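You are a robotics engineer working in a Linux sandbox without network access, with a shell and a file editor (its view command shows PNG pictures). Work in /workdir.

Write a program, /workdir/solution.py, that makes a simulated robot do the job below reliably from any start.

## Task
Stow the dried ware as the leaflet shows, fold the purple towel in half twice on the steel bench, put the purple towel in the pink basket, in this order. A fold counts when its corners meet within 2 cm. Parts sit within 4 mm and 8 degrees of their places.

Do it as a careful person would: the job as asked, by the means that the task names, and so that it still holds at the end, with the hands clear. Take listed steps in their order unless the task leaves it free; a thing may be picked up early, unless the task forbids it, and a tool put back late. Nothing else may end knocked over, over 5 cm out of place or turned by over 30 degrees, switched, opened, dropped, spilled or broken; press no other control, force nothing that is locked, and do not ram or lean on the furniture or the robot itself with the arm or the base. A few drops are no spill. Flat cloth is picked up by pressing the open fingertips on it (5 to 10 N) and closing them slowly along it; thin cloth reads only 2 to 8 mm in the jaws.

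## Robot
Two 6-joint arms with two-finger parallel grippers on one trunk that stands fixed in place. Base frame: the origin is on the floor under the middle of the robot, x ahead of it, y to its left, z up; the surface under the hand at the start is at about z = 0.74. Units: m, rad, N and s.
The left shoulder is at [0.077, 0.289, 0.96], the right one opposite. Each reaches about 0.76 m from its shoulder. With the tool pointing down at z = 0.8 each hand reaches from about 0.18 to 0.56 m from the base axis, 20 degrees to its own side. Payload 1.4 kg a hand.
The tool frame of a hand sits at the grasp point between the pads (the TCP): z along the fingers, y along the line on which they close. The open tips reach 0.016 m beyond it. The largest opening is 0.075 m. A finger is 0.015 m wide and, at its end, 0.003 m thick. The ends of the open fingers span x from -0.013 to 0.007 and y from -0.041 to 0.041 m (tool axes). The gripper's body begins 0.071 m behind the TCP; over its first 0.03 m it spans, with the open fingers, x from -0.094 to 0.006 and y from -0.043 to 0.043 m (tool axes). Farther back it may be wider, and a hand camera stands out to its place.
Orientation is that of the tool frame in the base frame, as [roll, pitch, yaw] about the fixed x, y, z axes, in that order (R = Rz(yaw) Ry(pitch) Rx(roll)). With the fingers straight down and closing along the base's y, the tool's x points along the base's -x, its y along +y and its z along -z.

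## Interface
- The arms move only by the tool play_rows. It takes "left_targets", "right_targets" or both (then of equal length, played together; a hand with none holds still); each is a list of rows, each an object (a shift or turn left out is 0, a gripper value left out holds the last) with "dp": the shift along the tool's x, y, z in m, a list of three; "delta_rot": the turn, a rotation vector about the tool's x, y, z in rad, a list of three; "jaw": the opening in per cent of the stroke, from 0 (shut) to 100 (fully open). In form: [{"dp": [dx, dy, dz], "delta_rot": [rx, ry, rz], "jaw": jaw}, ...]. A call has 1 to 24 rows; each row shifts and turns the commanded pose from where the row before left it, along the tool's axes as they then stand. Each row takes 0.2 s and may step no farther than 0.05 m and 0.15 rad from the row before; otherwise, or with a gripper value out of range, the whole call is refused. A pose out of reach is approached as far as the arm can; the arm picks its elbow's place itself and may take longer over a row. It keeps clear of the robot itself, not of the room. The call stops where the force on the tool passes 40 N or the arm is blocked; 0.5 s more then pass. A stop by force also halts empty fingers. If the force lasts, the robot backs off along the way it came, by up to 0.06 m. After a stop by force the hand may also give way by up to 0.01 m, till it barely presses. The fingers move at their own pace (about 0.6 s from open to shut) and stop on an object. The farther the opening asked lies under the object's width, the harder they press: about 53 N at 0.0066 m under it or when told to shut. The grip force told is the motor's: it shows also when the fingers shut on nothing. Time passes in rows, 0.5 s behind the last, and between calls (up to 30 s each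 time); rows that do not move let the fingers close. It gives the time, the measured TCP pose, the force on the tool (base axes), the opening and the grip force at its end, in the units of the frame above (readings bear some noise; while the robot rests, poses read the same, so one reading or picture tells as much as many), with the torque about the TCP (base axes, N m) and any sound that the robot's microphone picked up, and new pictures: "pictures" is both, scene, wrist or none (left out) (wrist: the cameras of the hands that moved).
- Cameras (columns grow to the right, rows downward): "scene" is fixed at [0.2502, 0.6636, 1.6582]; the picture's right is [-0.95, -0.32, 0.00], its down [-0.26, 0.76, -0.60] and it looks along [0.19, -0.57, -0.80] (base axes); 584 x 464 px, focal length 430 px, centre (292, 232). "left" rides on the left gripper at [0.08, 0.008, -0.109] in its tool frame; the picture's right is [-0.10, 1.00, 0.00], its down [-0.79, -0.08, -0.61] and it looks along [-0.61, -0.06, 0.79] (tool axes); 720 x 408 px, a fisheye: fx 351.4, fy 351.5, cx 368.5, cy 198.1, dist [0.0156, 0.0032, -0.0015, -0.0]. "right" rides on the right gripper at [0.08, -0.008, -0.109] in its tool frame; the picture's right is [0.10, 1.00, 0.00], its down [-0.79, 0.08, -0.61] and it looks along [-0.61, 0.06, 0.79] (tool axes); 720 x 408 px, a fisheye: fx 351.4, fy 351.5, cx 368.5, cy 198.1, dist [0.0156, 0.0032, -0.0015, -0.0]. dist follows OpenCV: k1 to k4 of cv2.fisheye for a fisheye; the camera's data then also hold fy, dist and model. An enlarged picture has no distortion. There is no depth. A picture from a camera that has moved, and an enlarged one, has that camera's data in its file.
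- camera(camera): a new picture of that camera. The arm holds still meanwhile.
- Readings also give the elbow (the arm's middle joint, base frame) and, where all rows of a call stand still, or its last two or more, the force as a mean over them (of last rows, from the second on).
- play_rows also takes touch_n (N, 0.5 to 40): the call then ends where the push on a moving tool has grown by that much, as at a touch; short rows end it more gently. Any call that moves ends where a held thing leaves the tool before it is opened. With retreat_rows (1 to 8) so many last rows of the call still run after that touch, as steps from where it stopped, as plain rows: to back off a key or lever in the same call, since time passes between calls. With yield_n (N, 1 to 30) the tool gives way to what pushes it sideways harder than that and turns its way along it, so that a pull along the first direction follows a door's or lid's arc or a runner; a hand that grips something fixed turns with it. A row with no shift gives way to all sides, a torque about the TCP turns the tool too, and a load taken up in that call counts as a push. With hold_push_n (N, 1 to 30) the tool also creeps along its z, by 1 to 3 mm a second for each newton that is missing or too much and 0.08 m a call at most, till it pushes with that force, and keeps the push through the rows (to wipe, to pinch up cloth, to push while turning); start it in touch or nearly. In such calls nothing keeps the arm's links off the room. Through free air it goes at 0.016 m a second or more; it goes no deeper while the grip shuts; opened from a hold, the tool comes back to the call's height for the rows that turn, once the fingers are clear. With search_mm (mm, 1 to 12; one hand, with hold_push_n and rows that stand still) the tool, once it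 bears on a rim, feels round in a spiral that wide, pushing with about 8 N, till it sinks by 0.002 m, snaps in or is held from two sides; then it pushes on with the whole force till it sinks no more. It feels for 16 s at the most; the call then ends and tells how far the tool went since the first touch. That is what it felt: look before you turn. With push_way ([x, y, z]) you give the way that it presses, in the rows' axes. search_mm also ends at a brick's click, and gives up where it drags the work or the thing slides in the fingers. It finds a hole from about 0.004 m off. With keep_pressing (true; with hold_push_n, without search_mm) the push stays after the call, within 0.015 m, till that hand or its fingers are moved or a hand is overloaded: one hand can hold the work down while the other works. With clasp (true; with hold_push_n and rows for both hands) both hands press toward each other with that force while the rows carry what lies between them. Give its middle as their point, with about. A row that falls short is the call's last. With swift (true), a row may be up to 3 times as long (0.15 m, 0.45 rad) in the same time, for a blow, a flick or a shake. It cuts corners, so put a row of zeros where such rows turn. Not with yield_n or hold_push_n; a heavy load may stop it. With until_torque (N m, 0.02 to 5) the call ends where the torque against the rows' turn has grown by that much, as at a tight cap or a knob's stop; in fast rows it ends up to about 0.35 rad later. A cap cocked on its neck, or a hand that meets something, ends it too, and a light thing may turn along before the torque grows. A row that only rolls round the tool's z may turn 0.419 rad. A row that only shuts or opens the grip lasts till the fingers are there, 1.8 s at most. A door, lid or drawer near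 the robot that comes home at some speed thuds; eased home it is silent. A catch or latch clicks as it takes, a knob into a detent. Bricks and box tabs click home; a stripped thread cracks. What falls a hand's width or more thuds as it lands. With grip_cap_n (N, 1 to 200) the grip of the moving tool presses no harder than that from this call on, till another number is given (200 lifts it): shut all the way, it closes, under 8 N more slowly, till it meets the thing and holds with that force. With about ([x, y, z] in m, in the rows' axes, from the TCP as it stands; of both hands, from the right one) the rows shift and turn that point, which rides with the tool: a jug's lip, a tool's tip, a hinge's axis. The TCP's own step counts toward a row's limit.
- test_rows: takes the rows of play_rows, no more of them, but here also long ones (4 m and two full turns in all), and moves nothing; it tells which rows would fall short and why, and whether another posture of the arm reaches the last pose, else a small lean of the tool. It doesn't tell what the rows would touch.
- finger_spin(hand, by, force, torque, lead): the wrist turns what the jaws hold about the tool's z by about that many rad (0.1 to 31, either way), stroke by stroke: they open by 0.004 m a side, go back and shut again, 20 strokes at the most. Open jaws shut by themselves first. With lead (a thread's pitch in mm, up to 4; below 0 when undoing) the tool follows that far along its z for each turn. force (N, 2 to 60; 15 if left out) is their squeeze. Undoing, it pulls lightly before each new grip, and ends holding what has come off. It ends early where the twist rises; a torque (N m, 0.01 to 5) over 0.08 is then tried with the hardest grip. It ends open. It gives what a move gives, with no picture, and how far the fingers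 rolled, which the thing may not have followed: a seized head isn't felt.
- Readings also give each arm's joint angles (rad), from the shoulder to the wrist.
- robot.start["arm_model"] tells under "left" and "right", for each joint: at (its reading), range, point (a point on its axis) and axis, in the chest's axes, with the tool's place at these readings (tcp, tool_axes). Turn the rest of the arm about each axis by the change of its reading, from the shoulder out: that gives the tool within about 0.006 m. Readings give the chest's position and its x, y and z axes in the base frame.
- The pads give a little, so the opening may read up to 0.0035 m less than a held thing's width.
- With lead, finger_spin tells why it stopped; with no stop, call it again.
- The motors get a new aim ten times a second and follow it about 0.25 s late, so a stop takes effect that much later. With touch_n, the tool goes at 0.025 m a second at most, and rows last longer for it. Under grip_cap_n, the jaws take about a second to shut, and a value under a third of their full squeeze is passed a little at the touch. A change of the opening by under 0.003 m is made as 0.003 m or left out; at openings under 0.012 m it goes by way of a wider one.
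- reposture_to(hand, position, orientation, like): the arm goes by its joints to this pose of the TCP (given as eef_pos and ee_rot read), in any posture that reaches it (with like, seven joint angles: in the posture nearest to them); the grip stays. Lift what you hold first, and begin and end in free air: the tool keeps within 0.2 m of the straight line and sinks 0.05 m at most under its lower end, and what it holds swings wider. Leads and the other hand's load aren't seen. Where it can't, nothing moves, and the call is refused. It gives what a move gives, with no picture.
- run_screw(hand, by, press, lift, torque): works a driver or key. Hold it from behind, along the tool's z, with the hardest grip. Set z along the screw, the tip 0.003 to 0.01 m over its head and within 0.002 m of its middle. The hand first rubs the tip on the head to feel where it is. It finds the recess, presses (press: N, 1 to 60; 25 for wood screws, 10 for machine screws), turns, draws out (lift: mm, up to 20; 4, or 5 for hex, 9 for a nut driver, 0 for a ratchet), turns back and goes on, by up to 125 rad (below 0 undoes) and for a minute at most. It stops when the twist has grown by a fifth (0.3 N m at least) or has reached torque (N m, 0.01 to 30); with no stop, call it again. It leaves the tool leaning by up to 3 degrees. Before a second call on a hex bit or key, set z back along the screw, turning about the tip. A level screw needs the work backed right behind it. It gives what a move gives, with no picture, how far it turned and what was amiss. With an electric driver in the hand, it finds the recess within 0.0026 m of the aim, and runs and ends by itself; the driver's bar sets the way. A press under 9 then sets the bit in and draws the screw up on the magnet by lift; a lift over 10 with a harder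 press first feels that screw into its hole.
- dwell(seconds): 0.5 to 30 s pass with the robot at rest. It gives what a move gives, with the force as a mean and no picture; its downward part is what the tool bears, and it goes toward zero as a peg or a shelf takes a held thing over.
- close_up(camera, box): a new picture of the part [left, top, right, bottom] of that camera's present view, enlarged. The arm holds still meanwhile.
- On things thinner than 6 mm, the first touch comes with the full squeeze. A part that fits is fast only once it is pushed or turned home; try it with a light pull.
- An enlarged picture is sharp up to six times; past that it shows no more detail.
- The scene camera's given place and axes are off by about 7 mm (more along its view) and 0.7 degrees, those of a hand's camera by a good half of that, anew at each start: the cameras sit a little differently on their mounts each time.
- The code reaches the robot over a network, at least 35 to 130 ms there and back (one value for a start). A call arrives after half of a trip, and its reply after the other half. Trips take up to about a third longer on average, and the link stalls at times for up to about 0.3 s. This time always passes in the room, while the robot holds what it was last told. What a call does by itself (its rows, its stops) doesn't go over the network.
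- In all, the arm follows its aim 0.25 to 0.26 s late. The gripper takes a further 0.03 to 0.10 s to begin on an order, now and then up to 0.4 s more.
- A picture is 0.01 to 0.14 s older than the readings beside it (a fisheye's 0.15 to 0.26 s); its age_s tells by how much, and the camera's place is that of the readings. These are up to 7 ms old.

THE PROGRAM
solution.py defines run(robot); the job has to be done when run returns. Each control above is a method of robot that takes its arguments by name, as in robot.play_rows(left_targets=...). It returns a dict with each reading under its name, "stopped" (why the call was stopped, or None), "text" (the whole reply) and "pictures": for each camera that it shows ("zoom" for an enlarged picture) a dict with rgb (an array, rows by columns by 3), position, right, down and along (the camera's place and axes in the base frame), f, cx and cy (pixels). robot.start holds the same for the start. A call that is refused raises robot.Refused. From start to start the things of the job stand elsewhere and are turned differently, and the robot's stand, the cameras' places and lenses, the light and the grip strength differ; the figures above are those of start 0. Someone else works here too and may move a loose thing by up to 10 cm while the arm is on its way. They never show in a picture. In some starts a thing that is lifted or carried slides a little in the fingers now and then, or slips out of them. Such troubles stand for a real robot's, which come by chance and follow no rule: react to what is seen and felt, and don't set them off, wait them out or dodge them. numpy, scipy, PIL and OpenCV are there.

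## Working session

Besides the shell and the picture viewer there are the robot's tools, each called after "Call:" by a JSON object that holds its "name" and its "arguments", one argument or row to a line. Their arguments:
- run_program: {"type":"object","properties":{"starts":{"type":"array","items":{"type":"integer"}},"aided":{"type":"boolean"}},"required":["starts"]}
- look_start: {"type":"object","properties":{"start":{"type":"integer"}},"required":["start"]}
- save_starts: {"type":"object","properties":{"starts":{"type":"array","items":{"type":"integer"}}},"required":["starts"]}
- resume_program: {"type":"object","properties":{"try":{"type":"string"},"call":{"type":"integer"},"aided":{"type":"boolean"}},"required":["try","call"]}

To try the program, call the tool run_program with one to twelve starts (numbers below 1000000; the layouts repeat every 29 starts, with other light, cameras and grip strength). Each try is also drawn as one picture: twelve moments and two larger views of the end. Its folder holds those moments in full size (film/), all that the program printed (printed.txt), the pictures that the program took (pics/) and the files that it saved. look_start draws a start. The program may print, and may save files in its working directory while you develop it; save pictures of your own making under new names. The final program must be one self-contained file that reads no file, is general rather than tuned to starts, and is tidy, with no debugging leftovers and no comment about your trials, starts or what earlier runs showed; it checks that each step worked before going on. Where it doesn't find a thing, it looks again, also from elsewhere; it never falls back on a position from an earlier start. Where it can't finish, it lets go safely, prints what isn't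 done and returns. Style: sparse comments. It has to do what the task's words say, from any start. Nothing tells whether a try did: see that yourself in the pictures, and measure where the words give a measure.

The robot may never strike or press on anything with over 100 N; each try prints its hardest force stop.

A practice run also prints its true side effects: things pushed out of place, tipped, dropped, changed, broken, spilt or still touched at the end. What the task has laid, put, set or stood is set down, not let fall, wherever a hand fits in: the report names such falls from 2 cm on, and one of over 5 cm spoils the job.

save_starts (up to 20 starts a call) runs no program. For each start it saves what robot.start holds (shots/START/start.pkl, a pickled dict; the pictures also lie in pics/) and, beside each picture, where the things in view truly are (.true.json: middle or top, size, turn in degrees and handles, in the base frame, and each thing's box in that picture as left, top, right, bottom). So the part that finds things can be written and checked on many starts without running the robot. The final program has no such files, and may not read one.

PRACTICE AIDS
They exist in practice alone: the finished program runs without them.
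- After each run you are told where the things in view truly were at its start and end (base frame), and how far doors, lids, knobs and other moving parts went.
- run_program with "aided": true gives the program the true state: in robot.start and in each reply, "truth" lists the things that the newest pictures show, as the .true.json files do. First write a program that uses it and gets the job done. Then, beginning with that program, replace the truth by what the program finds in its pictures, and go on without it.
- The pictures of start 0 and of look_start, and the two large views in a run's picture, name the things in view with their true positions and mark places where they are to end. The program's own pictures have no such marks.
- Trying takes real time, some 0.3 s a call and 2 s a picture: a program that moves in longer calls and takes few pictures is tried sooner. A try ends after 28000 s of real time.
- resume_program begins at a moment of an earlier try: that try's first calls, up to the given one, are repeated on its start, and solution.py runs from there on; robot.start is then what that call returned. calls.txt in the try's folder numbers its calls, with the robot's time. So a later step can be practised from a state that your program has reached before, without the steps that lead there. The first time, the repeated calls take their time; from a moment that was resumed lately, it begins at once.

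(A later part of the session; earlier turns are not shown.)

```bash
cd /workdir && cat src/a_core.py src/b_arm.py
```

```text
"""Stows the ware on its stand, folds the towel twice and puts it in the basket."""
import cv2
import numpy as np
from scipy import ndimage
from scipy.optimize import least_squares
from scipy.spatial.transform import Rotation

BENCH = 0.74
TIP = 0.016
OPEN = 0.075
BOWLS, LADLES = 6, 3
UP = np.array([0.0, 0.0, 1.0])


class GiveUp(Exception):
    """A step cannot be finished."""


def vec(*a):
    return np.array(a, float)


def at(p, z):
    return vec(p[0], p[1], z)


def unit(v):
    v = np.asarray(v, float)
    return v / (np.linalg.norm(v, axis=-1, keepdims=True) + 1e-12)


def dist(a, b):
    return float(np.hypot(a[0] - b[0], a[1] - b[1]))


def heading(deg):
    return vec(np.cos(np.radians(deg)), np.sin(np.radians(deg)), 0)


def bearing(v):
    return float(np.degrees(np.arctan2(v[1], v[0])))


def wrap(deg):
    return (deg + 180) % 360 - 180


def turn(v):
    return cv2.Rodrigues(np.asarray(v, float).reshape(3, 1))[0]


def turn_of(R):
    return Rotation.from_matrix(R).as_rotvec()


def about(axis, deg):
    return turn(unit(axis) * np.radians(deg))


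def tool(az=0.0, tilt=0.0, roll=0.0):
    """Tool axes: fingers leaning by tilt from straight down toward az, then rolled."""
    return about(UP, az) @ about((0, 1, 0), -tilt) @ about(UP, roll) @ np.diag([-1.0, 1.0, -1.0])


class Chain:
    """An arm's geometry; angles are the six real joints."""

    AXIS_AT = np.array([[0.06, 0, 0], [0.08, 0, 0], [0.08, 0, 0.264],
                        [0.325, 0, 0.324], [0.399, 0, 0.324], [0.434, 0, 0.324]])
    TCP_AT = vec(0.5653, 0, 0.28)
    TCP_AXES = np.array([[0, 0, 1.0], [0, 1, 0], [-1, 0, 0]])
    ZERO = vec(0, 0, np.pi / 2, 0, np.pi / 2, 0)
    MASSES = ((1.3, vec(0.08, 0, 0.13)), (0.9, vec(0.2, 0, 0.315)), (0.45, vec(0.38, 0, 0.35)),
              (0.4, vec(0.42, 0, 0.325)), (0.7, vec(0.49, 0, 0.31)))

    def __init__(self, side, start):
        self.sign = s = 1 if side == "left" else -1
        self.origin = np.round(start["chest position"], 3) + vec(0, 0.3 * s, 0)
        self.axes = np.array([[0, 0, -s], [0, 1, 0], [0, 1, 0], [0, 1, 0], [0, 0, s], [-s, 0, 0]], float)
        self.range = np.delete(np.array(start["arm_model"][side]["range"]), 2, axis=0)

    def frames(self, q):
        R, t, out = np.eye(3), self.origin, []
        for point, axis, angle in zip(self.AXIS_AT, self.axes, q - self.ZERO):
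            r = turn(axis * angle)
            t, R = t + R @ (point - r @ point), R @ r
            out.append((t, R))
        return out

    def pose(self, q):
        t, R = self.frames(q)[-1]
        return t + R @ self.TCP_AT, R @ self.TCP_AXES

    def load(self, q, burden=0.0):
        """Torque of the arm's weight and a mass in its hand at each joint."""
        frames, torque = self.frames(q), np.zeros(6)
        mass, moment = burden, burden * (frames[5][0] + frames[5][1] @ self.TCP_AT)
        for i in range(5, 0, -1):
            (t, R), (m, centre) = frames[i], self.MASSES[i - 1]
            mass, moment = mass + m, moment + m * (t + R @ centre)
            lever, axis = moment - mass * (t + R @ self.AXIS_AT[i]), R @ self.axes[i]
            torque[i] = 9.81 * (axis[1] * lever[0] - axis[0] * lever[1])
        return torque

    def solve(self, p, R):
        """Joint angles for a pose, and how far (rad) the elbow is from straight; below 0: out of reach."""
        w = p - 0.1663 * R[:, 2] - 0.044 * R[:, 0] - self.origin - self.AXIS_AT[0]
        az = np.arctan2(w[1], w[0])
        out, side = vec(np.cos(az), np.sin(az), 0), vec(-np.sin(az), np.cos(az), 0)
        z = R[:, 2]
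        yaw, pitch = np.arcsin(np.clip(z @ side, -1, 1)), np.arctan2(-z[2], z @ out)
        r, h = w @ out - 0.074 * np.cos(pitch) - 0.02, w[2] + 0.074 * np.sin(pitch)
        a, b, d = 0.264, 0.2522, np.hypot(r, h)
        shoulder = np.pi / 2 - np.arctan2(h, r) - np.arccos(np.clip((a * a + d * d - b * b) / (2 * a * d), -1, 1))
        elbow = np.pi + 0.2402 - np.arccos(np.clip((a * a + b * b - d * d) / (2 * a * b), -1, 1))
        x0 = -(out * np.sin(pitch) + UP * np.cos(pitch))
        roll = np.arctan2(R[:, 0] @ np.cross(z, x0), R[:, 0] @ x0)
        q = vec(-self.sign * az, shoulder, elbow, pitch - shoulder - elbow + np.pi / 2,
                np.pi / 2 + self.sign * yaw, -self.sign * roll)
        return q, 12 * (a + b - d)


class Camera:
    """A picture with the place and axes (right, down, along) it was taken from."""

    def __init__(self, data, p=None, R=None):
        self.data, self.rgb = data, data["rgb"]
        self.p = np.array(data["position"], float) if p is None else p
        if R is None:
            u, _, v = np.linalg.svd(np.c_[data["right"], data["down"], data["along"]])
            R = u @ v
        self.R = R
        self.f = vec(data["f"], data.get("fy", data["f"]))
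        self.centre = vec(data["cx"], data["cy"])
        self.dist = data.get("dist")
        self.size = vec(*self.rgb.shape[1::-1])

    def _bend(self, t):
        k, t2 = self.dist, t * t
        return t * (1 + t2 * (k[0] + t2 * (k[1] + t2 * (k[2] + t2 * k[3]))))

    def project(self, points):
        d = (np.asarray(points, float) - self.p) @ self.R
        if self.dist is None:
            return self.centre + self.f * d[..., :2] / np.maximum(d[..., 2:], 1e-4)
        r = np.hypot(d[..., :1], d[..., 1:2]) + 1e-12
        return self.centre + self.f * d[..., :2] / r * self._bend(np.arctan2(r, d[..., 2:]))

    def rays(self, pixels):
        m = (np.asarray(pixels, float) - self.centre) / self.f
        if self.dist is None:
            return unit(np.concatenate([m, np.ones_like(m[..., :1])], -1)) @ self.R.T
        t = r = np.hypot(m[..., :1], m[..., 1:]) + 1e-12
        for _ in range(6):
            t = t + r - self._bend(t)
        return np.concatenate([m / r * np.sin(t), np.cos(t)], -1) @ self.R.T

    def on_level(self, pixels, z):
        d = self.rays(pixels)
        return self.p + d * ((z - self.p[2]) / np.minimum(d[..., 2:], -1e-3))

    def sees(self, pixels, margin=3):
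        return np.all((pixels > margin) & (pixels < self.size - margin), axis=-1)


def sample(image, pixels):
    flat = np.asarray(pixels, np.float32).reshape(-1, 2)
    grid = np.r_[flat, np.zeros((-len(flat) % 512 or 512, 2), np.float32)].reshape(-1, 512, 2) - 0.5
    out = cv2.remap(image, grid[..., 0], grid[..., 1], cv2.INTER_LINEAR, borderMode=cv2.BORDER_REPLICATE)
    return out.reshape((-1,) + image.shape[2:])[:len(flat)].reshape(np.shape(pixels)[:-1] + image.shape[2:])


class Arm:
    """One arm. All poses given to it and read from it are true ones, by its calibration."""

    # Joint offsets, shift and lean of the foot, shift and turn of the camera on its mount, sag per N m.
    MEAN = np.radians(np.r_[0, -0.4, np.zeros(8), -0.7, np.zeros(6), 0.075, 0.14, 0.45])
    SPREAD = np.r_[[0.01, 0.017, 0.017, 0.05, 0.04, 0.06], [0.015] * 3, [0.005] * 2, [0.004] * 3, [0.005] * 3,
                   np.radians([0.03, 0.06, 0.2])]

    def __init__(self, robot, side):
        self.robot, self.side = robot, side
        self.chain = Chain(side, robot.start)
        self.sign = self.chain.sign
        self.foot = self.chain.origin + Chain.AXIS_AT[0]
        self.x, self.mean, self.spread = self.MEAN.copy(), self.MEAN, self.SPREAD
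        self.slack = np.zeros(6)
        self.burden = 0.0
        self.reply = robot.start
        self.aim = self.read_pose()
        cam = Camera(robot.start["pictures"][side])
        self.mount = self.aim[1].T @ (cam.p - self.aim[0]), self.aim[1].T @ cam.R

    def read_pose(self):
        return (np.array(self.reply[self.side + "_eef_pos"], float),
                Rotation.from_euler("xyz", self.reply[self.side + "_ee_rot"]).as_matrix())

    @property
    def q(self):
        return np.delete(np.array(self.reply[self.side + "_joint angles"], float), 2)

    @property
    def gap(self):
        return self.reply[self.side + "_finger_gap"]

    @property
    def force(self):
        return np.array(self.reply[self.side + "_force"], float)

    @property
    def pose(self):
        return self.true_pose(self.q)

    @property
    def p(self):
        return self.pose[0]

    @property
    def R(self):
        return self.pose[1]

    def bent(self, load, slack):
        return self.x[:6] + np.r_[0, self.x[17:20], 0, 0] * load + slack

    def lean(self):
        return turn(np.r_[self.x[9:11], 0])

    def placed(self, p, R):
        """From the chain's frame to the room."""
        lean = self.lean()
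        return self.foot + self.x[6:9] + (p - self.foot) @ lean.T, lean @ R

    def true_pose(self, q):
        return self.placed(*self.chain.pose(q + self.bent(self.chain.load(q, self.burden), self.slack)))

    def camera_in_hand(self):
        return self.mount[0] + self.x[11:14], turn(self.x[14:17]) @ self.mount[1]

    def solve(self, p, R):
        """Motor angles for a true pose, and the room (rad) left to the limits."""
        lean = self.lean()
        q, stretch = self.chain.solve(self.foot + (p - self.foot - self.x[6:9]) @ lean, lean.T @ R)
        q = q - self.bent(self.chain.load(q, self.burden), self.slack)
        return q, min((q - self.chain.range[:, 0]).min(), (self.chain.range[:, 1] - q).min(), stretch)

    def spare(self, p, R):
        return self.solve(p, R)[1]

    def goal(self):
        """The true pose that the present command stands for."""
        return self.true_pose(self.chain.solve(*self.aim)[0])

    def azimuth(self, p):
        return bearing(np.asarray(p, float)[:2] - self.foot[:2])

    def leaned(self, p, R, spare=0.03):
        """The pose, leaned outward no more than its reach needs."""
        axis = np.cross(heading(self.azimuth(p)), UP)
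        for lean in range(0, 50, 2):
            if self.spare(p, about(axis, lean) @ R) > spare:
                return p, about(axis, lean) @ R
        raise GiveUp(f"the {self.side} hand cannot reach {np.round(p, 3)}")

    def midway(self, a, b):
        """The pose halfway between two, turned the way round that the wrist can go."""
        return (a[0] + b[0]) / 2, self.true_pose((self.solve(*a)[0] + self.solve(*b)[0]) / 2)[1]

    def row_to(self, aim, jaw=None):
        (p0, R0), (p1, R1) = self.aim, aim
        self.aim = aim
        row = {"dp": (R0.T @ (p1 - p0)).tolist(), "delta_rot": turn_of(R0.T @ R1).tolist()}
        if jaw is not None:
            row["jaw"] = float(np.clip(jaw / 0.075 * 100, 0, 100))
        return row


def steps_between(a, b, step, angle):
    return max(1, int(np.ceil(max(np.linalg.norm(b[0] - a[0]) / step,
                                  np.linalg.norm(turn_of(a[1].T @ b[1])) / angle) - 1e-6)))


def blend(a, b, t):
    return a[0] + (b[0] - a[0]) * t, a[1] @ turn(turn_of(a[1].T @ b[1]) * t)


class Robot:
    """Both arms; plays paths of true poses."""

    def __init__(self, robot):
        self.robot = robot
        self.left, self.right = self.arms = Arm(robot, "left"), Arm(robot, "right")
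        self.reply = robot.start

    def take(self, reply):
        self.reply = self.left.reply = self.right.reply = reply
        return reply

    def play(self, rows, **options):
        """rows: {arm: list}. Returns why it stopped, or None."""
        count = len(next(iter(rows.values())))
        size = int(np.ceil(count / np.ceil(count / 24)))
        for i in range(0, count, size):
            reply = self.take(self.robot.play_rows(
                **{arm.side + "_targets": r[i:i + size] for arm, r in rows.items()}, **options))
            if reply["stopped"]:
                for arm in rows:
                    arm.aim = arm.read_pose()
                return reply["stopped"]
        for arm in rows:
            if "hold_push_n" in options or np.linalg.norm(arm.read_pose()[0] - arm.aim[0]) > 0.02:
                arm.aim = arm.read_pose()
        return None

    def move(self, paths, step=0.035, angle=0.12, jaw=None, rest=0, **options):
        """paths: {arm: [(p, R), ...]}, of equal length; R None keeps the axes."""
        now = {arm: arm.goal() for arm in paths}
        poses = {arm: [] for arm in paths}
        for legs in zip(*paths.values()):
            to = {arm: (np.asarray(p, float), now[arm][1] if R is None else R) for arm, (p, R) in zip(paths, legs)}
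            stages = [to]
            if any(np.linalg.norm(turn_of(now[arm][1].T @ to[arm][1])) > 1.6 for arm in paths):
                stages = [{arm: arm.midway(now[arm], to[arm]) for arm in paths}, to]
            for to in stages:
                n = max(steps_between(now[arm], to[arm], step, angle) for arm in paths)
                for arm in paths:
                    poses[arm] += [arm.leaned(*blend(now[arm], to[arm], (i + 1) / n)) for i in range(n)]
                now = to
        rows = {arm: [] for arm in paths}
        for stage in zip(*poses.values()):
            aims = {arm: arm.chain.pose(arm.solve(*pose)[0]) for arm, pose in zip(paths, stage)}
            n = max(steps_between(arm.aim, aim, 0.049, 0.147) for arm, aim in aims.items())
            for arm, aim in aims.items():
                rows[arm] += [arm.row_to(blend(arm.aim, aim, 1 / (n - i)), jaw) for i in range(n)]
        for arm in paths:
            rows[arm] += [{}] * rest
        return self.play(rows, **options)

    def go(self, arm, p, R=None, **options):
        return self.move({arm: [(p, R)]}, **options)

    def shift(self, arm, by, **options):
        return self.go(arm, arm.goal()[0] + by, **options)

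    def trim(self, arm, p, R, within=0.001, tries=3):
        """Corrects the command till the soft joints have brought the hand to a pose."""
        for _ in range(tries):
            (at_p, at_R), (aim_p, aim_R) = arm.pose, arm.goal()
            if np.linalg.norm(p - at_p) < within and np.linalg.norm(turn_of(R @ at_R.T)) < 0.02:
                break
            stopped = self.go(arm, aim_p + p - at_p, R @ at_R.T @ aim_R, step=0.01, rest=1)
            if stopped:
                return stopped
        return None

    def grip(self, arms, gap, rows=1, **options):
        """Brings the jaws to a gap, in so many even rows."""
        return self.play({arm: [{"jaw": float(np.clip(g / 0.075 * 100, 0, 100))}
                                for g in np.linspace(arm.gap, gap, rows + 1)[1:]] for arm in arms}, **options)

    def dwell(self, seconds=0.5):
        return self.take(self.robot.dwell(seconds=seconds))
```

```bash
cd /workdir && cat src/c_sight.py
```

```text
# How red, green and blue change from the inside of an edge to its outside.
ANY, BRIGHTER, DARKER = vec(0, 0, 0), vec(0.33, 0.33, 0.33), vec(-0.33, -0.33, -0.33)
INTO_BLUE, OUT_OF_BLUE = vec(-1.3, 0, 0.8), vec(1.3, 0, -0.8)


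def wire(points, sense=ANY, tube=0.0):
    """Outline rows (point, tangent, sense, tube radius) along a chain of points, the inside to its left."""
    a, b = np.asarray(points[:-1], float), np.asarray(points[1:], float)
    return np.c_[(a + b) / 2, unit(b - a), np.tile(np.r_[sense, tube], (len(a), 1))]


def line(a, b, sense=ANY, tube=0.0, step=0.012):
    return wire(np.linspace(a, b, max(1, round(np.linalg.norm(np.subtract(b, a)) / step)) + 1), sense, tube)


def rod(a, b, tube, step=0.012):
    return np.r_[line(a, b, ANY, tube, step), line(b, a, ANY, tube, step)]


def circle(radius, z, sense=ANY, tube=0.0, count=48):
    a = np.linspace(0, 2 * np.pi, count + 1)
    r = radius / np.cos(np.pi / count)
    return wire(np.c_[r * np.cos(a), r * np.sin(a), np.full(len(a), z)], sense, tube)


def oblong(length, width, z, corner, sense=ANY, tube=0.0, step=0.015):
    x, y = length / 2, width / 2
    ends = [((x, corner - y), (x, y - corner)), ((x - corner, y), (corner - x, y)),
            ((-x, y - corner), (-x, corner - y)), ((corner - x, -y), (x - corner, -y))]
    return np.concatenate([line(at(a, z), at(b, z), sense, tube, step) for a, b in ends])


def finger_outline(gap):
    rows = []
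    for s in (1, -1):
        points = (FINGER + vec(0, gap / 2, 0)) * (1, s, 1)
        rows += [line(a, b, BRIGHTER, step=0.003) for a, b in zip(points[::s][:-1], points[::s][1:])]
    return np.concatenate(rows)


FINGER = np.array([[77, 168, -400], [73, 114, -260], [64, 66, -120], [64, 41, 20], [52, 25, 160], [52, 0, 160],
                   [-51, 0, 160], [-153, 0, 60], [-388, 0, -300]]) * 1e-4
FINGER_HULL = np.r_[FINGER, np.array([[8, 21, -52], [8, 24, -68], [8, 0, -72], [-60, 0, -68], [-30, 22, -68]]) * 1e-3]
PALM_HULL = np.array([[x, y, z] for x in (0.006, -0.1) for y in (-0.052, 0.052) for z in (-0.068, -0.13)])


class Kind:
    """A sort of thing: its outline about the middle of its foot, and the discs (radius, height) that hide others."""

    def __init__(self, name, outline, foot=BENCH, discs=()):
        self.name, self.outline, self.foot, self.discs = name, outline, foot, discs
        self.radius, self.height = discs[0] if discs else (0, 0)


TRAY_FLOOR = BENCH + 0.004
BOWL = Kind("bowl", circle(0.0582, 0.0525, INTO_BLUE), TRAY_FLOOR, ((0.061, 0.053), (0.053, 0.03), (0.036, 0.008)))
SMALL_BASIN = Kind("small basin", np.r_[circle(0.0772, 0.049, ANY, 0.0015), circle(0.068, 0.047, count=24),
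                                        circle(0.0445, 0.0065, DARKER, count=24)],
                   TRAY_FLOOR, ((0.078, 0.05), (0.058, 0.025), (0.043, 0)))
LARGE_BASIN = Kind("large basin", np.r_[circle(0.091, 0.0545, ANY, 0.0015), circle(0.0815, 0.0515, count=24),
                                        circle(0.051, 0.001, DARKER, count=24)],
                   TRAY_FLOOR, ((0.092, 0.056), (0.069, 0.028), (0.052, 0)))
RING = Kind("ring", np.r_[circle(0.0572, 0.0075, DARKER), circle(0.0615, 0.0085, BRIGHTER)])
# The stand's axes have their origin in the ring.
POSTS = [(vec(0.0735, y, 0.01), vec(0.0735, y, 0.255)) for y in (-0.102, -0.336)]
RAIL = vec(0.0735, -0.122, 0.275), vec(0.0735, -0.316, 0.275)
PEGS = [(vec(0.0735, y, 0.275), vec(0.015, y, 0.28)) for y in (-0.1405, -0.219, -0.2975)]
STAND = Kind("stand", np.concatenate([RING.outline, *[rod(a, b, 0.004, 0.02) for a, b in (*POSTS, RAIL)],
                                      line((-0.0988, 0.09, 0.003), (-0.0988, -0.34, 0.003), BRIGHTER, step=0.015)]))
TRAY = Kind("tray", oblong(0.33, 0.31, 0.006, 0.02, OUT_OF_BLUE, 0.005))
ON_BENCH, ROUND = vec(0.1, 0.1, 0.0005, 1e-5, 1e-5, 0.3), vec(0.1, 0.1, 0.0005, 1e-5, 1e-5, 1e-5)
LOOSE = vec(0.1, 0.1, 0.02, 0.06, 0.06, 1e-5)


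class Thing:
    """Something seen; x is its shift and turn from where it was first taken to be."""

    def __init__(self, kind, p, R=None, spread=ROUND):
        self.kind, self.outline = kind, kind.outline
        self.base = np.asarray(p, float), np.eye(3) if R is None else R
        self.x, self.mean, self.spread = np.zeros(6), np.zeros(6), spread

    @property
    def p(self):
        return self.base[0] + self.x[:3]

    @property
    def R(self):
        return turn(self.x[3:]) @ self.base[1]

    def point(self, *local):
        return self.p + self.R @ vec(*local)


def grid(*ranges):
    """All mixes of up to six ranges (half width, step) as rows of shift and turn."""
    axes = [np.arange(-round(r[0] / r[1]), round(r[0] / r[1]) + 1) * r[1] if r else [0.0] for r in ranges]
    return np.stack(np.meshgrid(*axes, *[[0.0]] * (6 - len(axes)), indexing="ij"), -1).reshape(-1, 6)


def twists(p, R=np.eye(3)):
    """Velocity at the origin and spin for shifts along, and turns about, the axes R at p."""
    return np.block([[R, np.cross(p, R.T).T], [np.zeros((3, 3)), R]])


class View(Camera):
    """A hand's picture; x is the slack in the arm's joints when it was taken."""

    SLACK = np.radians([0.12, 0.1, 0.12, 0.2, 0.15, 0.15])

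    def __init__(self, data, arm):
        super().__init__(data)
        self.arm, self.q, self.gap = arm, arm.q, arm.gap
        self.load = arm.chain.load(self.q, arm.burden)
        self.x, self.mean, self.spread = np.zeros(6), np.zeros(6), self.SLACK
        self.zoom = self.f[0] / 351
        self.grain = max(1.0, self.zoom / 2)
        self.image = cv2.GaussianBlur(self.rgb.astype(np.float32), (0, 0), 0.7 * self.grain)
        self.marks, self.maps = {}, {}
        self.update()
        self.mask()

    def update(self):
        arm = self.arm
        frames = arm.chain.frames(self.q + arm.bent(self.load, self.x))
        t, R = frames[-1]
        self.hand = p, R = arm.placed(t + R @ Chain.TCP_AT, R @ Chain.TCP_AXES)
        mp, mR = arm.camera_in_hand()
        self.p, self.R = p + R @ mp, R @ mR
        points, axes = arm.placed(np.array([t + r @ c for (t, r), c in zip(frames, Chain.AXIS_AT)]),
                                  np.array([r @ a for (_, r), a in zip(frames, arm.chain.axes)]).T)
        joints = np.r_[np.cross(points, axes.T).T, axes]
        self.twists = np.c_[joints, twists(arm.foot + arm.x[6:9])[:, :5], twists(self.p, R),
                            joints[:, 1:4] * self.load[1:4], joints]

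    def mask(self, margin=4):
        """Works out which pixels the gripper leaves clear."""
        clear = np.ones(self.rgb.shape[:2], np.uint8)
        for hull in [(FINGER_HULL + vec(0, self.gap / 2, 0)) * (1, s, 1) for s in (1, -1)] + [PALM_HULL]:
            points = np.concatenate([(hull[:, None] * t + hull * (1 - t)).reshape(-1, 3) for t in (0.25, 0.5, 1)])
            pixels = self.project(self.hand[0] + points @ self.hand[1].T).clip(-5000, 5000)
            cv2.fillConvexPoly(clear, cv2.convexHull(pixels.astype(np.int32)), 0)
        if self.dist is not None:
            rows, columns = np.indices(clear.shape)
            clear[np.hypot(columns - self.centre[0], rows - self.centre[1]) > 385] = 0
        self.room = cv2.distanceTransform(np.pad(clear, 1), cv2.DIST_L2, 3)[1:-1, 1:-1] / self.zoom - margin

    def frame_of(self, thing):
        return self.hand if thing.kind is FINGERS else (thing.p, thing.R)

    def edges(self, thing, rows):
        """Where outline rows lie in the room, as this camera sees them."""
        p, R = self.frame_of(thing)
        P, T = p + rows[:, :3] @ R.T, rows[:, 3:6] @ R.T
        return P + rows[:, 9:] * unit(np.cross(P - self.p, T)), T

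    def hidden(self, P, things):
        out = np.zeros(len(P), bool)
        for thing in things:
            eye, local = (self.p - thing.p) @ thing.R, (P - thing.p) @ thing.R
            for radius, z in thing.kind.discs:
                t = (z - eye[2]) / np.minimum(local[:, 2] - eye[2], -1e-6)
                out |= (t > 0) & (t < 1) & (np.linalg.norm((eye + t[:, None] * (local - eye))[:, :2], axis=1) < radius + 0.003)
        return out

    def edge_map(self, sense, tolerance):
        """At half size and for 16 directions: how clear an edge of this sense lies within tolerance."""
        key = (*sense, tolerance)
        if key not in self.maps:
            small = cv2.GaussianBlur(cv2.resize(self.image, None, fx=0.5, fy=0.5, interpolation=cv2.INTER_AREA),
                                     (0, 0), 0.5 * self.grain)
            level = cv2.blur(small, (5, 5)) + 15
            slope = (cv2.Sobel(small, -1, 1, 0) + 1j * cv2.Sobel(small, -1, 0, 1)) / (8 * level)
            g = slope @ sense.astype(np.float32) if sense.any() else np.sqrt((slope ** 2).mean(-1))
            strength = np.abs(g) ** 2 / (np.abs(g) ** 2 + 0.035 ** 2)
            size = 1 + 2 * round(tolerance * self.zoom / 2)
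            disc = cv2.getStructuringElement(cv2.MORPH_ELLIPSE, (size, size))
            layers = []
            for a in np.arange(16) * np.pi / 8:
                c = np.cos(np.angle(g) - a)
                layers.append(cv2.dilate((strength * (c.clip(0) if sense.any() else c) ** 12).astype(np.float32), disc))
            self.maps[key] = np.array(layers)
        return self.maps[key]

    def votes(self, thing, trials, tolerance=3, most=48, least=0.4):
        """For each trial (shift, turn) of a thing: the share of its outline that lies on edges."""
        rows = thing.outline[::int(np.ceil(len(thing.outline) / most))]
        P, T = self.edges(thing, rows)
        p, out = self.frame_of(thing)[0], []
        for part in np.array_split(trials, len(trials) // 2000 + 1):
            R = Rotation.from_rotvec(part[:, 3:]).as_matrix().transpose(0, 2, 1)
            moved = p + part[:, None, :3] + (P - p) @ R
            u = self.project(moved)
            t = self.project(moved + 1e-3 * T @ R) - u
            way = np.round(np.arctan2(t[..., 0], -t[..., 1]) * 8 / np.pi).astype(int) % 16
            x, y = np.moveaxis(u.clip(0, self.size - 1).astype(int), -1, 0)
            seen = self.sees(u) & ((self.room[y, x] > 0) | (thing.kind is FINGERS))
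            score = np.zeros(seen.shape)
            for sense in np.unique(rows[:, 6:9], axis=0):
                k = (rows[:, 6:9] == sense).all(1)
                score[:, k] = self.edge_map(sense, tolerance)[way[:, k], y[:, k] // 2, x[:, k] // 2]
            out.append((score * seen).sum(1) / np.maximum(seen.sum(1) + 0.08 * len(rows), least * len(rows)))
        return np.concatenate(out)

    def visible(self, thing, others=()):
        """The rows of a thing's outline that this picture can show."""
        rows = thing.outline
        P, _ = self.edges(thing, rows)
        u = self.project(P)
        seen = self.sees(u, 4)
        if thing.kind is not FINGERS:
            seen &= (sample(self.room, u) > 0) & ~self.hidden(P, [o for o in others if o is not thing])
            for radius, z in thing.kind.discs[:1]:
                eye, local = (self.p - thing.p) @ thing.R, rows[:, :3]
                cross = eye + (z - eye[2]) / np.minimum(local[:, 2:] - eye[2], -1e-6) * (local - eye)
                seen &= (local[:, 2] > z - 0.01) | (np.linalg.norm(cross[:, :2], axis=1) < radius - 0.012)
        return rows[seen]

    def profiles(self, thing, reach, others=()):
        """Edge strength across each visible outline point, at half-pixel steps out to reach."""
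        rows = self.visible(thing, others)
        P, T = self.edges(thing, rows)
        u = self.project(P)
        t = unit(self.project(P + 1e-4 * T) - u)
        n = t[:, ::-1] * (-1, 1)
        half = int(np.ceil(2 * reach * self.zoom / self.grain)) + 2
        steps = np.arange(-half, half + 1) * 0.5 * self.grain
        along = vec(-2, -1, 0, 1, 2)[:, None] * self.grain
        shades = sample(self.image, u[:, None, None] + steps[:, None, None] * n[:, None, None]
                        + along * t[:, None, None]).mean(2)
        slope = (shades[:, 2:] - shades[:, :-2]) / (ndimage.uniform_filter1d(shades, 17, axis=1)[:, 1:-1] + 15)
        sense = rows[:, None, 6:9]
        score = np.where(sense.any(-1), (slope * sense).sum(-1), np.sqrt((slope ** 2).mean(-1)))
        return rows, u, n, steps[1:-1], score

    def trace(self, thing, reach, others=()):
        """The edges found near a thing's outline, and how many were looked for."""
        rows, u, n, steps, score = self.profiles(thing, reach, others)
        a, b, c = score[:, :-2], score[:, 1:-1], score[:, 2:]
        worth = np.where((b >= a) & (b > c) & (b > 0.018), b / (np.abs(b) + 0.15), 0)
        worth = worth * np.exp(-(steps[1:-1] / (reach * self.zoom)) ** 2)
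        i, k = np.arange(len(u)), worth.argmax(1)
        a, b, c, found = a[i, k], b[i, k], c[i, k], worth[i, k] > 0
        offset = steps[k + 1] + 0.25 * self.grain * (a - c) / np.minimum(a - 2 * b + c, -1e-9)
        return (rows[found], (u + offset[:, None] * n)[found], n[found]), len(rows)

    def misfit(self, thing, marks):
        """Misfit of traced edges (fisheye pixels) and its change with the thing's motion."""
        rows, u, n = marks
        P, _ = self.edges(thing, rows)
        seen = self.project(P + np.r_[np.zeros((1, 3)), 1e-5 * np.eye(3)][:, None])
        across = ((seen - u) * n).sum(-1) / self.zoom
        g = (across[1:] - across[0]).T / 1e-5
        return across[0], np.c_[g, np.cross(P, g)]

    def normal_equations(self, thing, marks, scale):
        r, W = self.misfit(thing, marks)
        w = 1 / (1 + (r / scale) ** 2) ** 2 / (0.25 * max(scale, 1) ** 2) / (1 + len(r) / 12)
        return W.T @ (W * w[:, None]), W.T @ (r * w)

    def fit(self, thing, reaches=(8, 4, 2, 2), others=()):
        """Fits one thing to this picture; gives the share of its visible outline that agrees, and that size."""
        for reach in reaches:
            marks, count = self.trace(thing, reach, others)
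            for _ in range(2):
                A, b = self.normal_equations(thing, marks, 0.6 * reach)
                T = twists(thing.p) * thing.spread
                thing.x -= thing.spread * np.linalg.solve(T.T @ A @ T + np.eye(6),
                                                          T.T @ b + (thing.x - thing.mean) / thing.spread)
        return self.agreement(thing, others)

    def agreement(self, thing, others=()):
        marks, count = self.trace(thing, 2, others)
        return (np.abs(self.misfit(thing, marks)[0]) < 1).sum() / max(count, 1), count / len(thing.outline)

    def spot(self, kind, around, span, spread, others=(), step=0.006, heights=None, turns=None, R=None, most=8):
        """Things of a kind within span of a place, each fitted to this picture: (agreement, thing), best first."""
        probe = Thing(kind, around, R)
        trials = grid((span, step), (span, step), heights, None, None, turns)
        places = probe.p + trials[:, :3]
        trials = trials[(np.linalg.norm(places - self.p, axis=1) < 0.75) & self.sees(self.project(places), -80 * self.zoom)]
        if not len(trials):
            return []
        score, found = self.votes(probe, trials, 4, 32), []
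        for _ in range(most):
            if score.max() < 0.3:
                break
            best = trials[score.argmax()]
            thing = Thing(kind, around, R, spread)
            thing.x, thing.mean = best.copy(), best * (1, 1, 0, 0, 0, 1)
            share, seen = self.fit(thing, others=others)
            share *= min(1, seen / 0.55)
            score[np.linalg.norm(trials[:, :2] - best[:2], axis=1) < (0.06 if share > 0.85 else 0.02)] = 0
            found.append((share, thing))
        found.sort(key=lambda f: -f[0])
        return [f for i, f in enumerate(found) if all(dist(f[1].p, g[1].p) > 0.03 for g in found[:i])]

    def align(self, things, others, doubt):
        """Turns the camera, by up to doubt (rad), till known things lie on their edges."""
        parts = []
        for thing in things:
            rows = self.visible(thing, others)
            P, T = self.edges(thing, rows)
            parts.append(np.c_[P - self.p, T, rows[:, 6:9], np.zeros(len(P))])
        rows = np.concatenate(parts + [np.zeros((0, 10))])
        if len(rows) < 20:
            return
        whole = Thing(Kind("all", rows), self.p, spread=np.r_[[0.2 * doubt] * 3, [doubt] * 3])
        trials = grid(None, None, None, *[(doubt, 0.012)] * 3)
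        score = self.votes(whole, trials, 4, 120, 0.8) * (1 - 0.05 * (trials ** 2).sum(1) / doubt ** 2)
        whole.x = trials[score.argmax()].copy()
        self.fit(whole, (8, 5, 3, 2) if doubt > 0.03 else (5, 3, 2))
        self.p, self.R = self.p - whole.R.T @ whole.x[:3], whole.R.T @ self.R


FINGERS = Kind("fingers", None)


def adjust(views, scales=(1.0, 1.0)):
    """Fits the arms' calibrations and the things' places to all traced edges at once."""
    blocks = list(dict.fromkeys([b for view in views for b in (view.arm, view, *view.marks)]))
    ends = np.cumsum([len(b.x) for b in blocks])
    index = {b: np.arange(end - len(b.x), end) for b, end in zip(blocks, ends)}
    for scale in scales:
        H = np.eye(ends[-1])
        g = np.concatenate([(b.x - b.mean) / b.spread for b in blocks])
        for view in views:
            view.update()
            for thing, marks in view.marks.items():
                A, b = view.normal_equations(thing, marks, scale)
                T = np.c_[-view.twists, twists(thing.p)] * np.r_[view.arm.spread, view.spread, thing.spread]
                if thing.kind is FINGERS:
                    T[:, :11] = T[:, 17:] = 0
                i = np.r_[index[view.arm], index[view], index[thing]]
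                H[np.ix_(i, i)] += T.T @ A @ T
                g[i] += T.T @ b
        step = np.linalg.solve(H, g)
        for b in blocks:
            b.x = b.x - b.spread * step[index[b]]
    for view in views:
        view.update()
```

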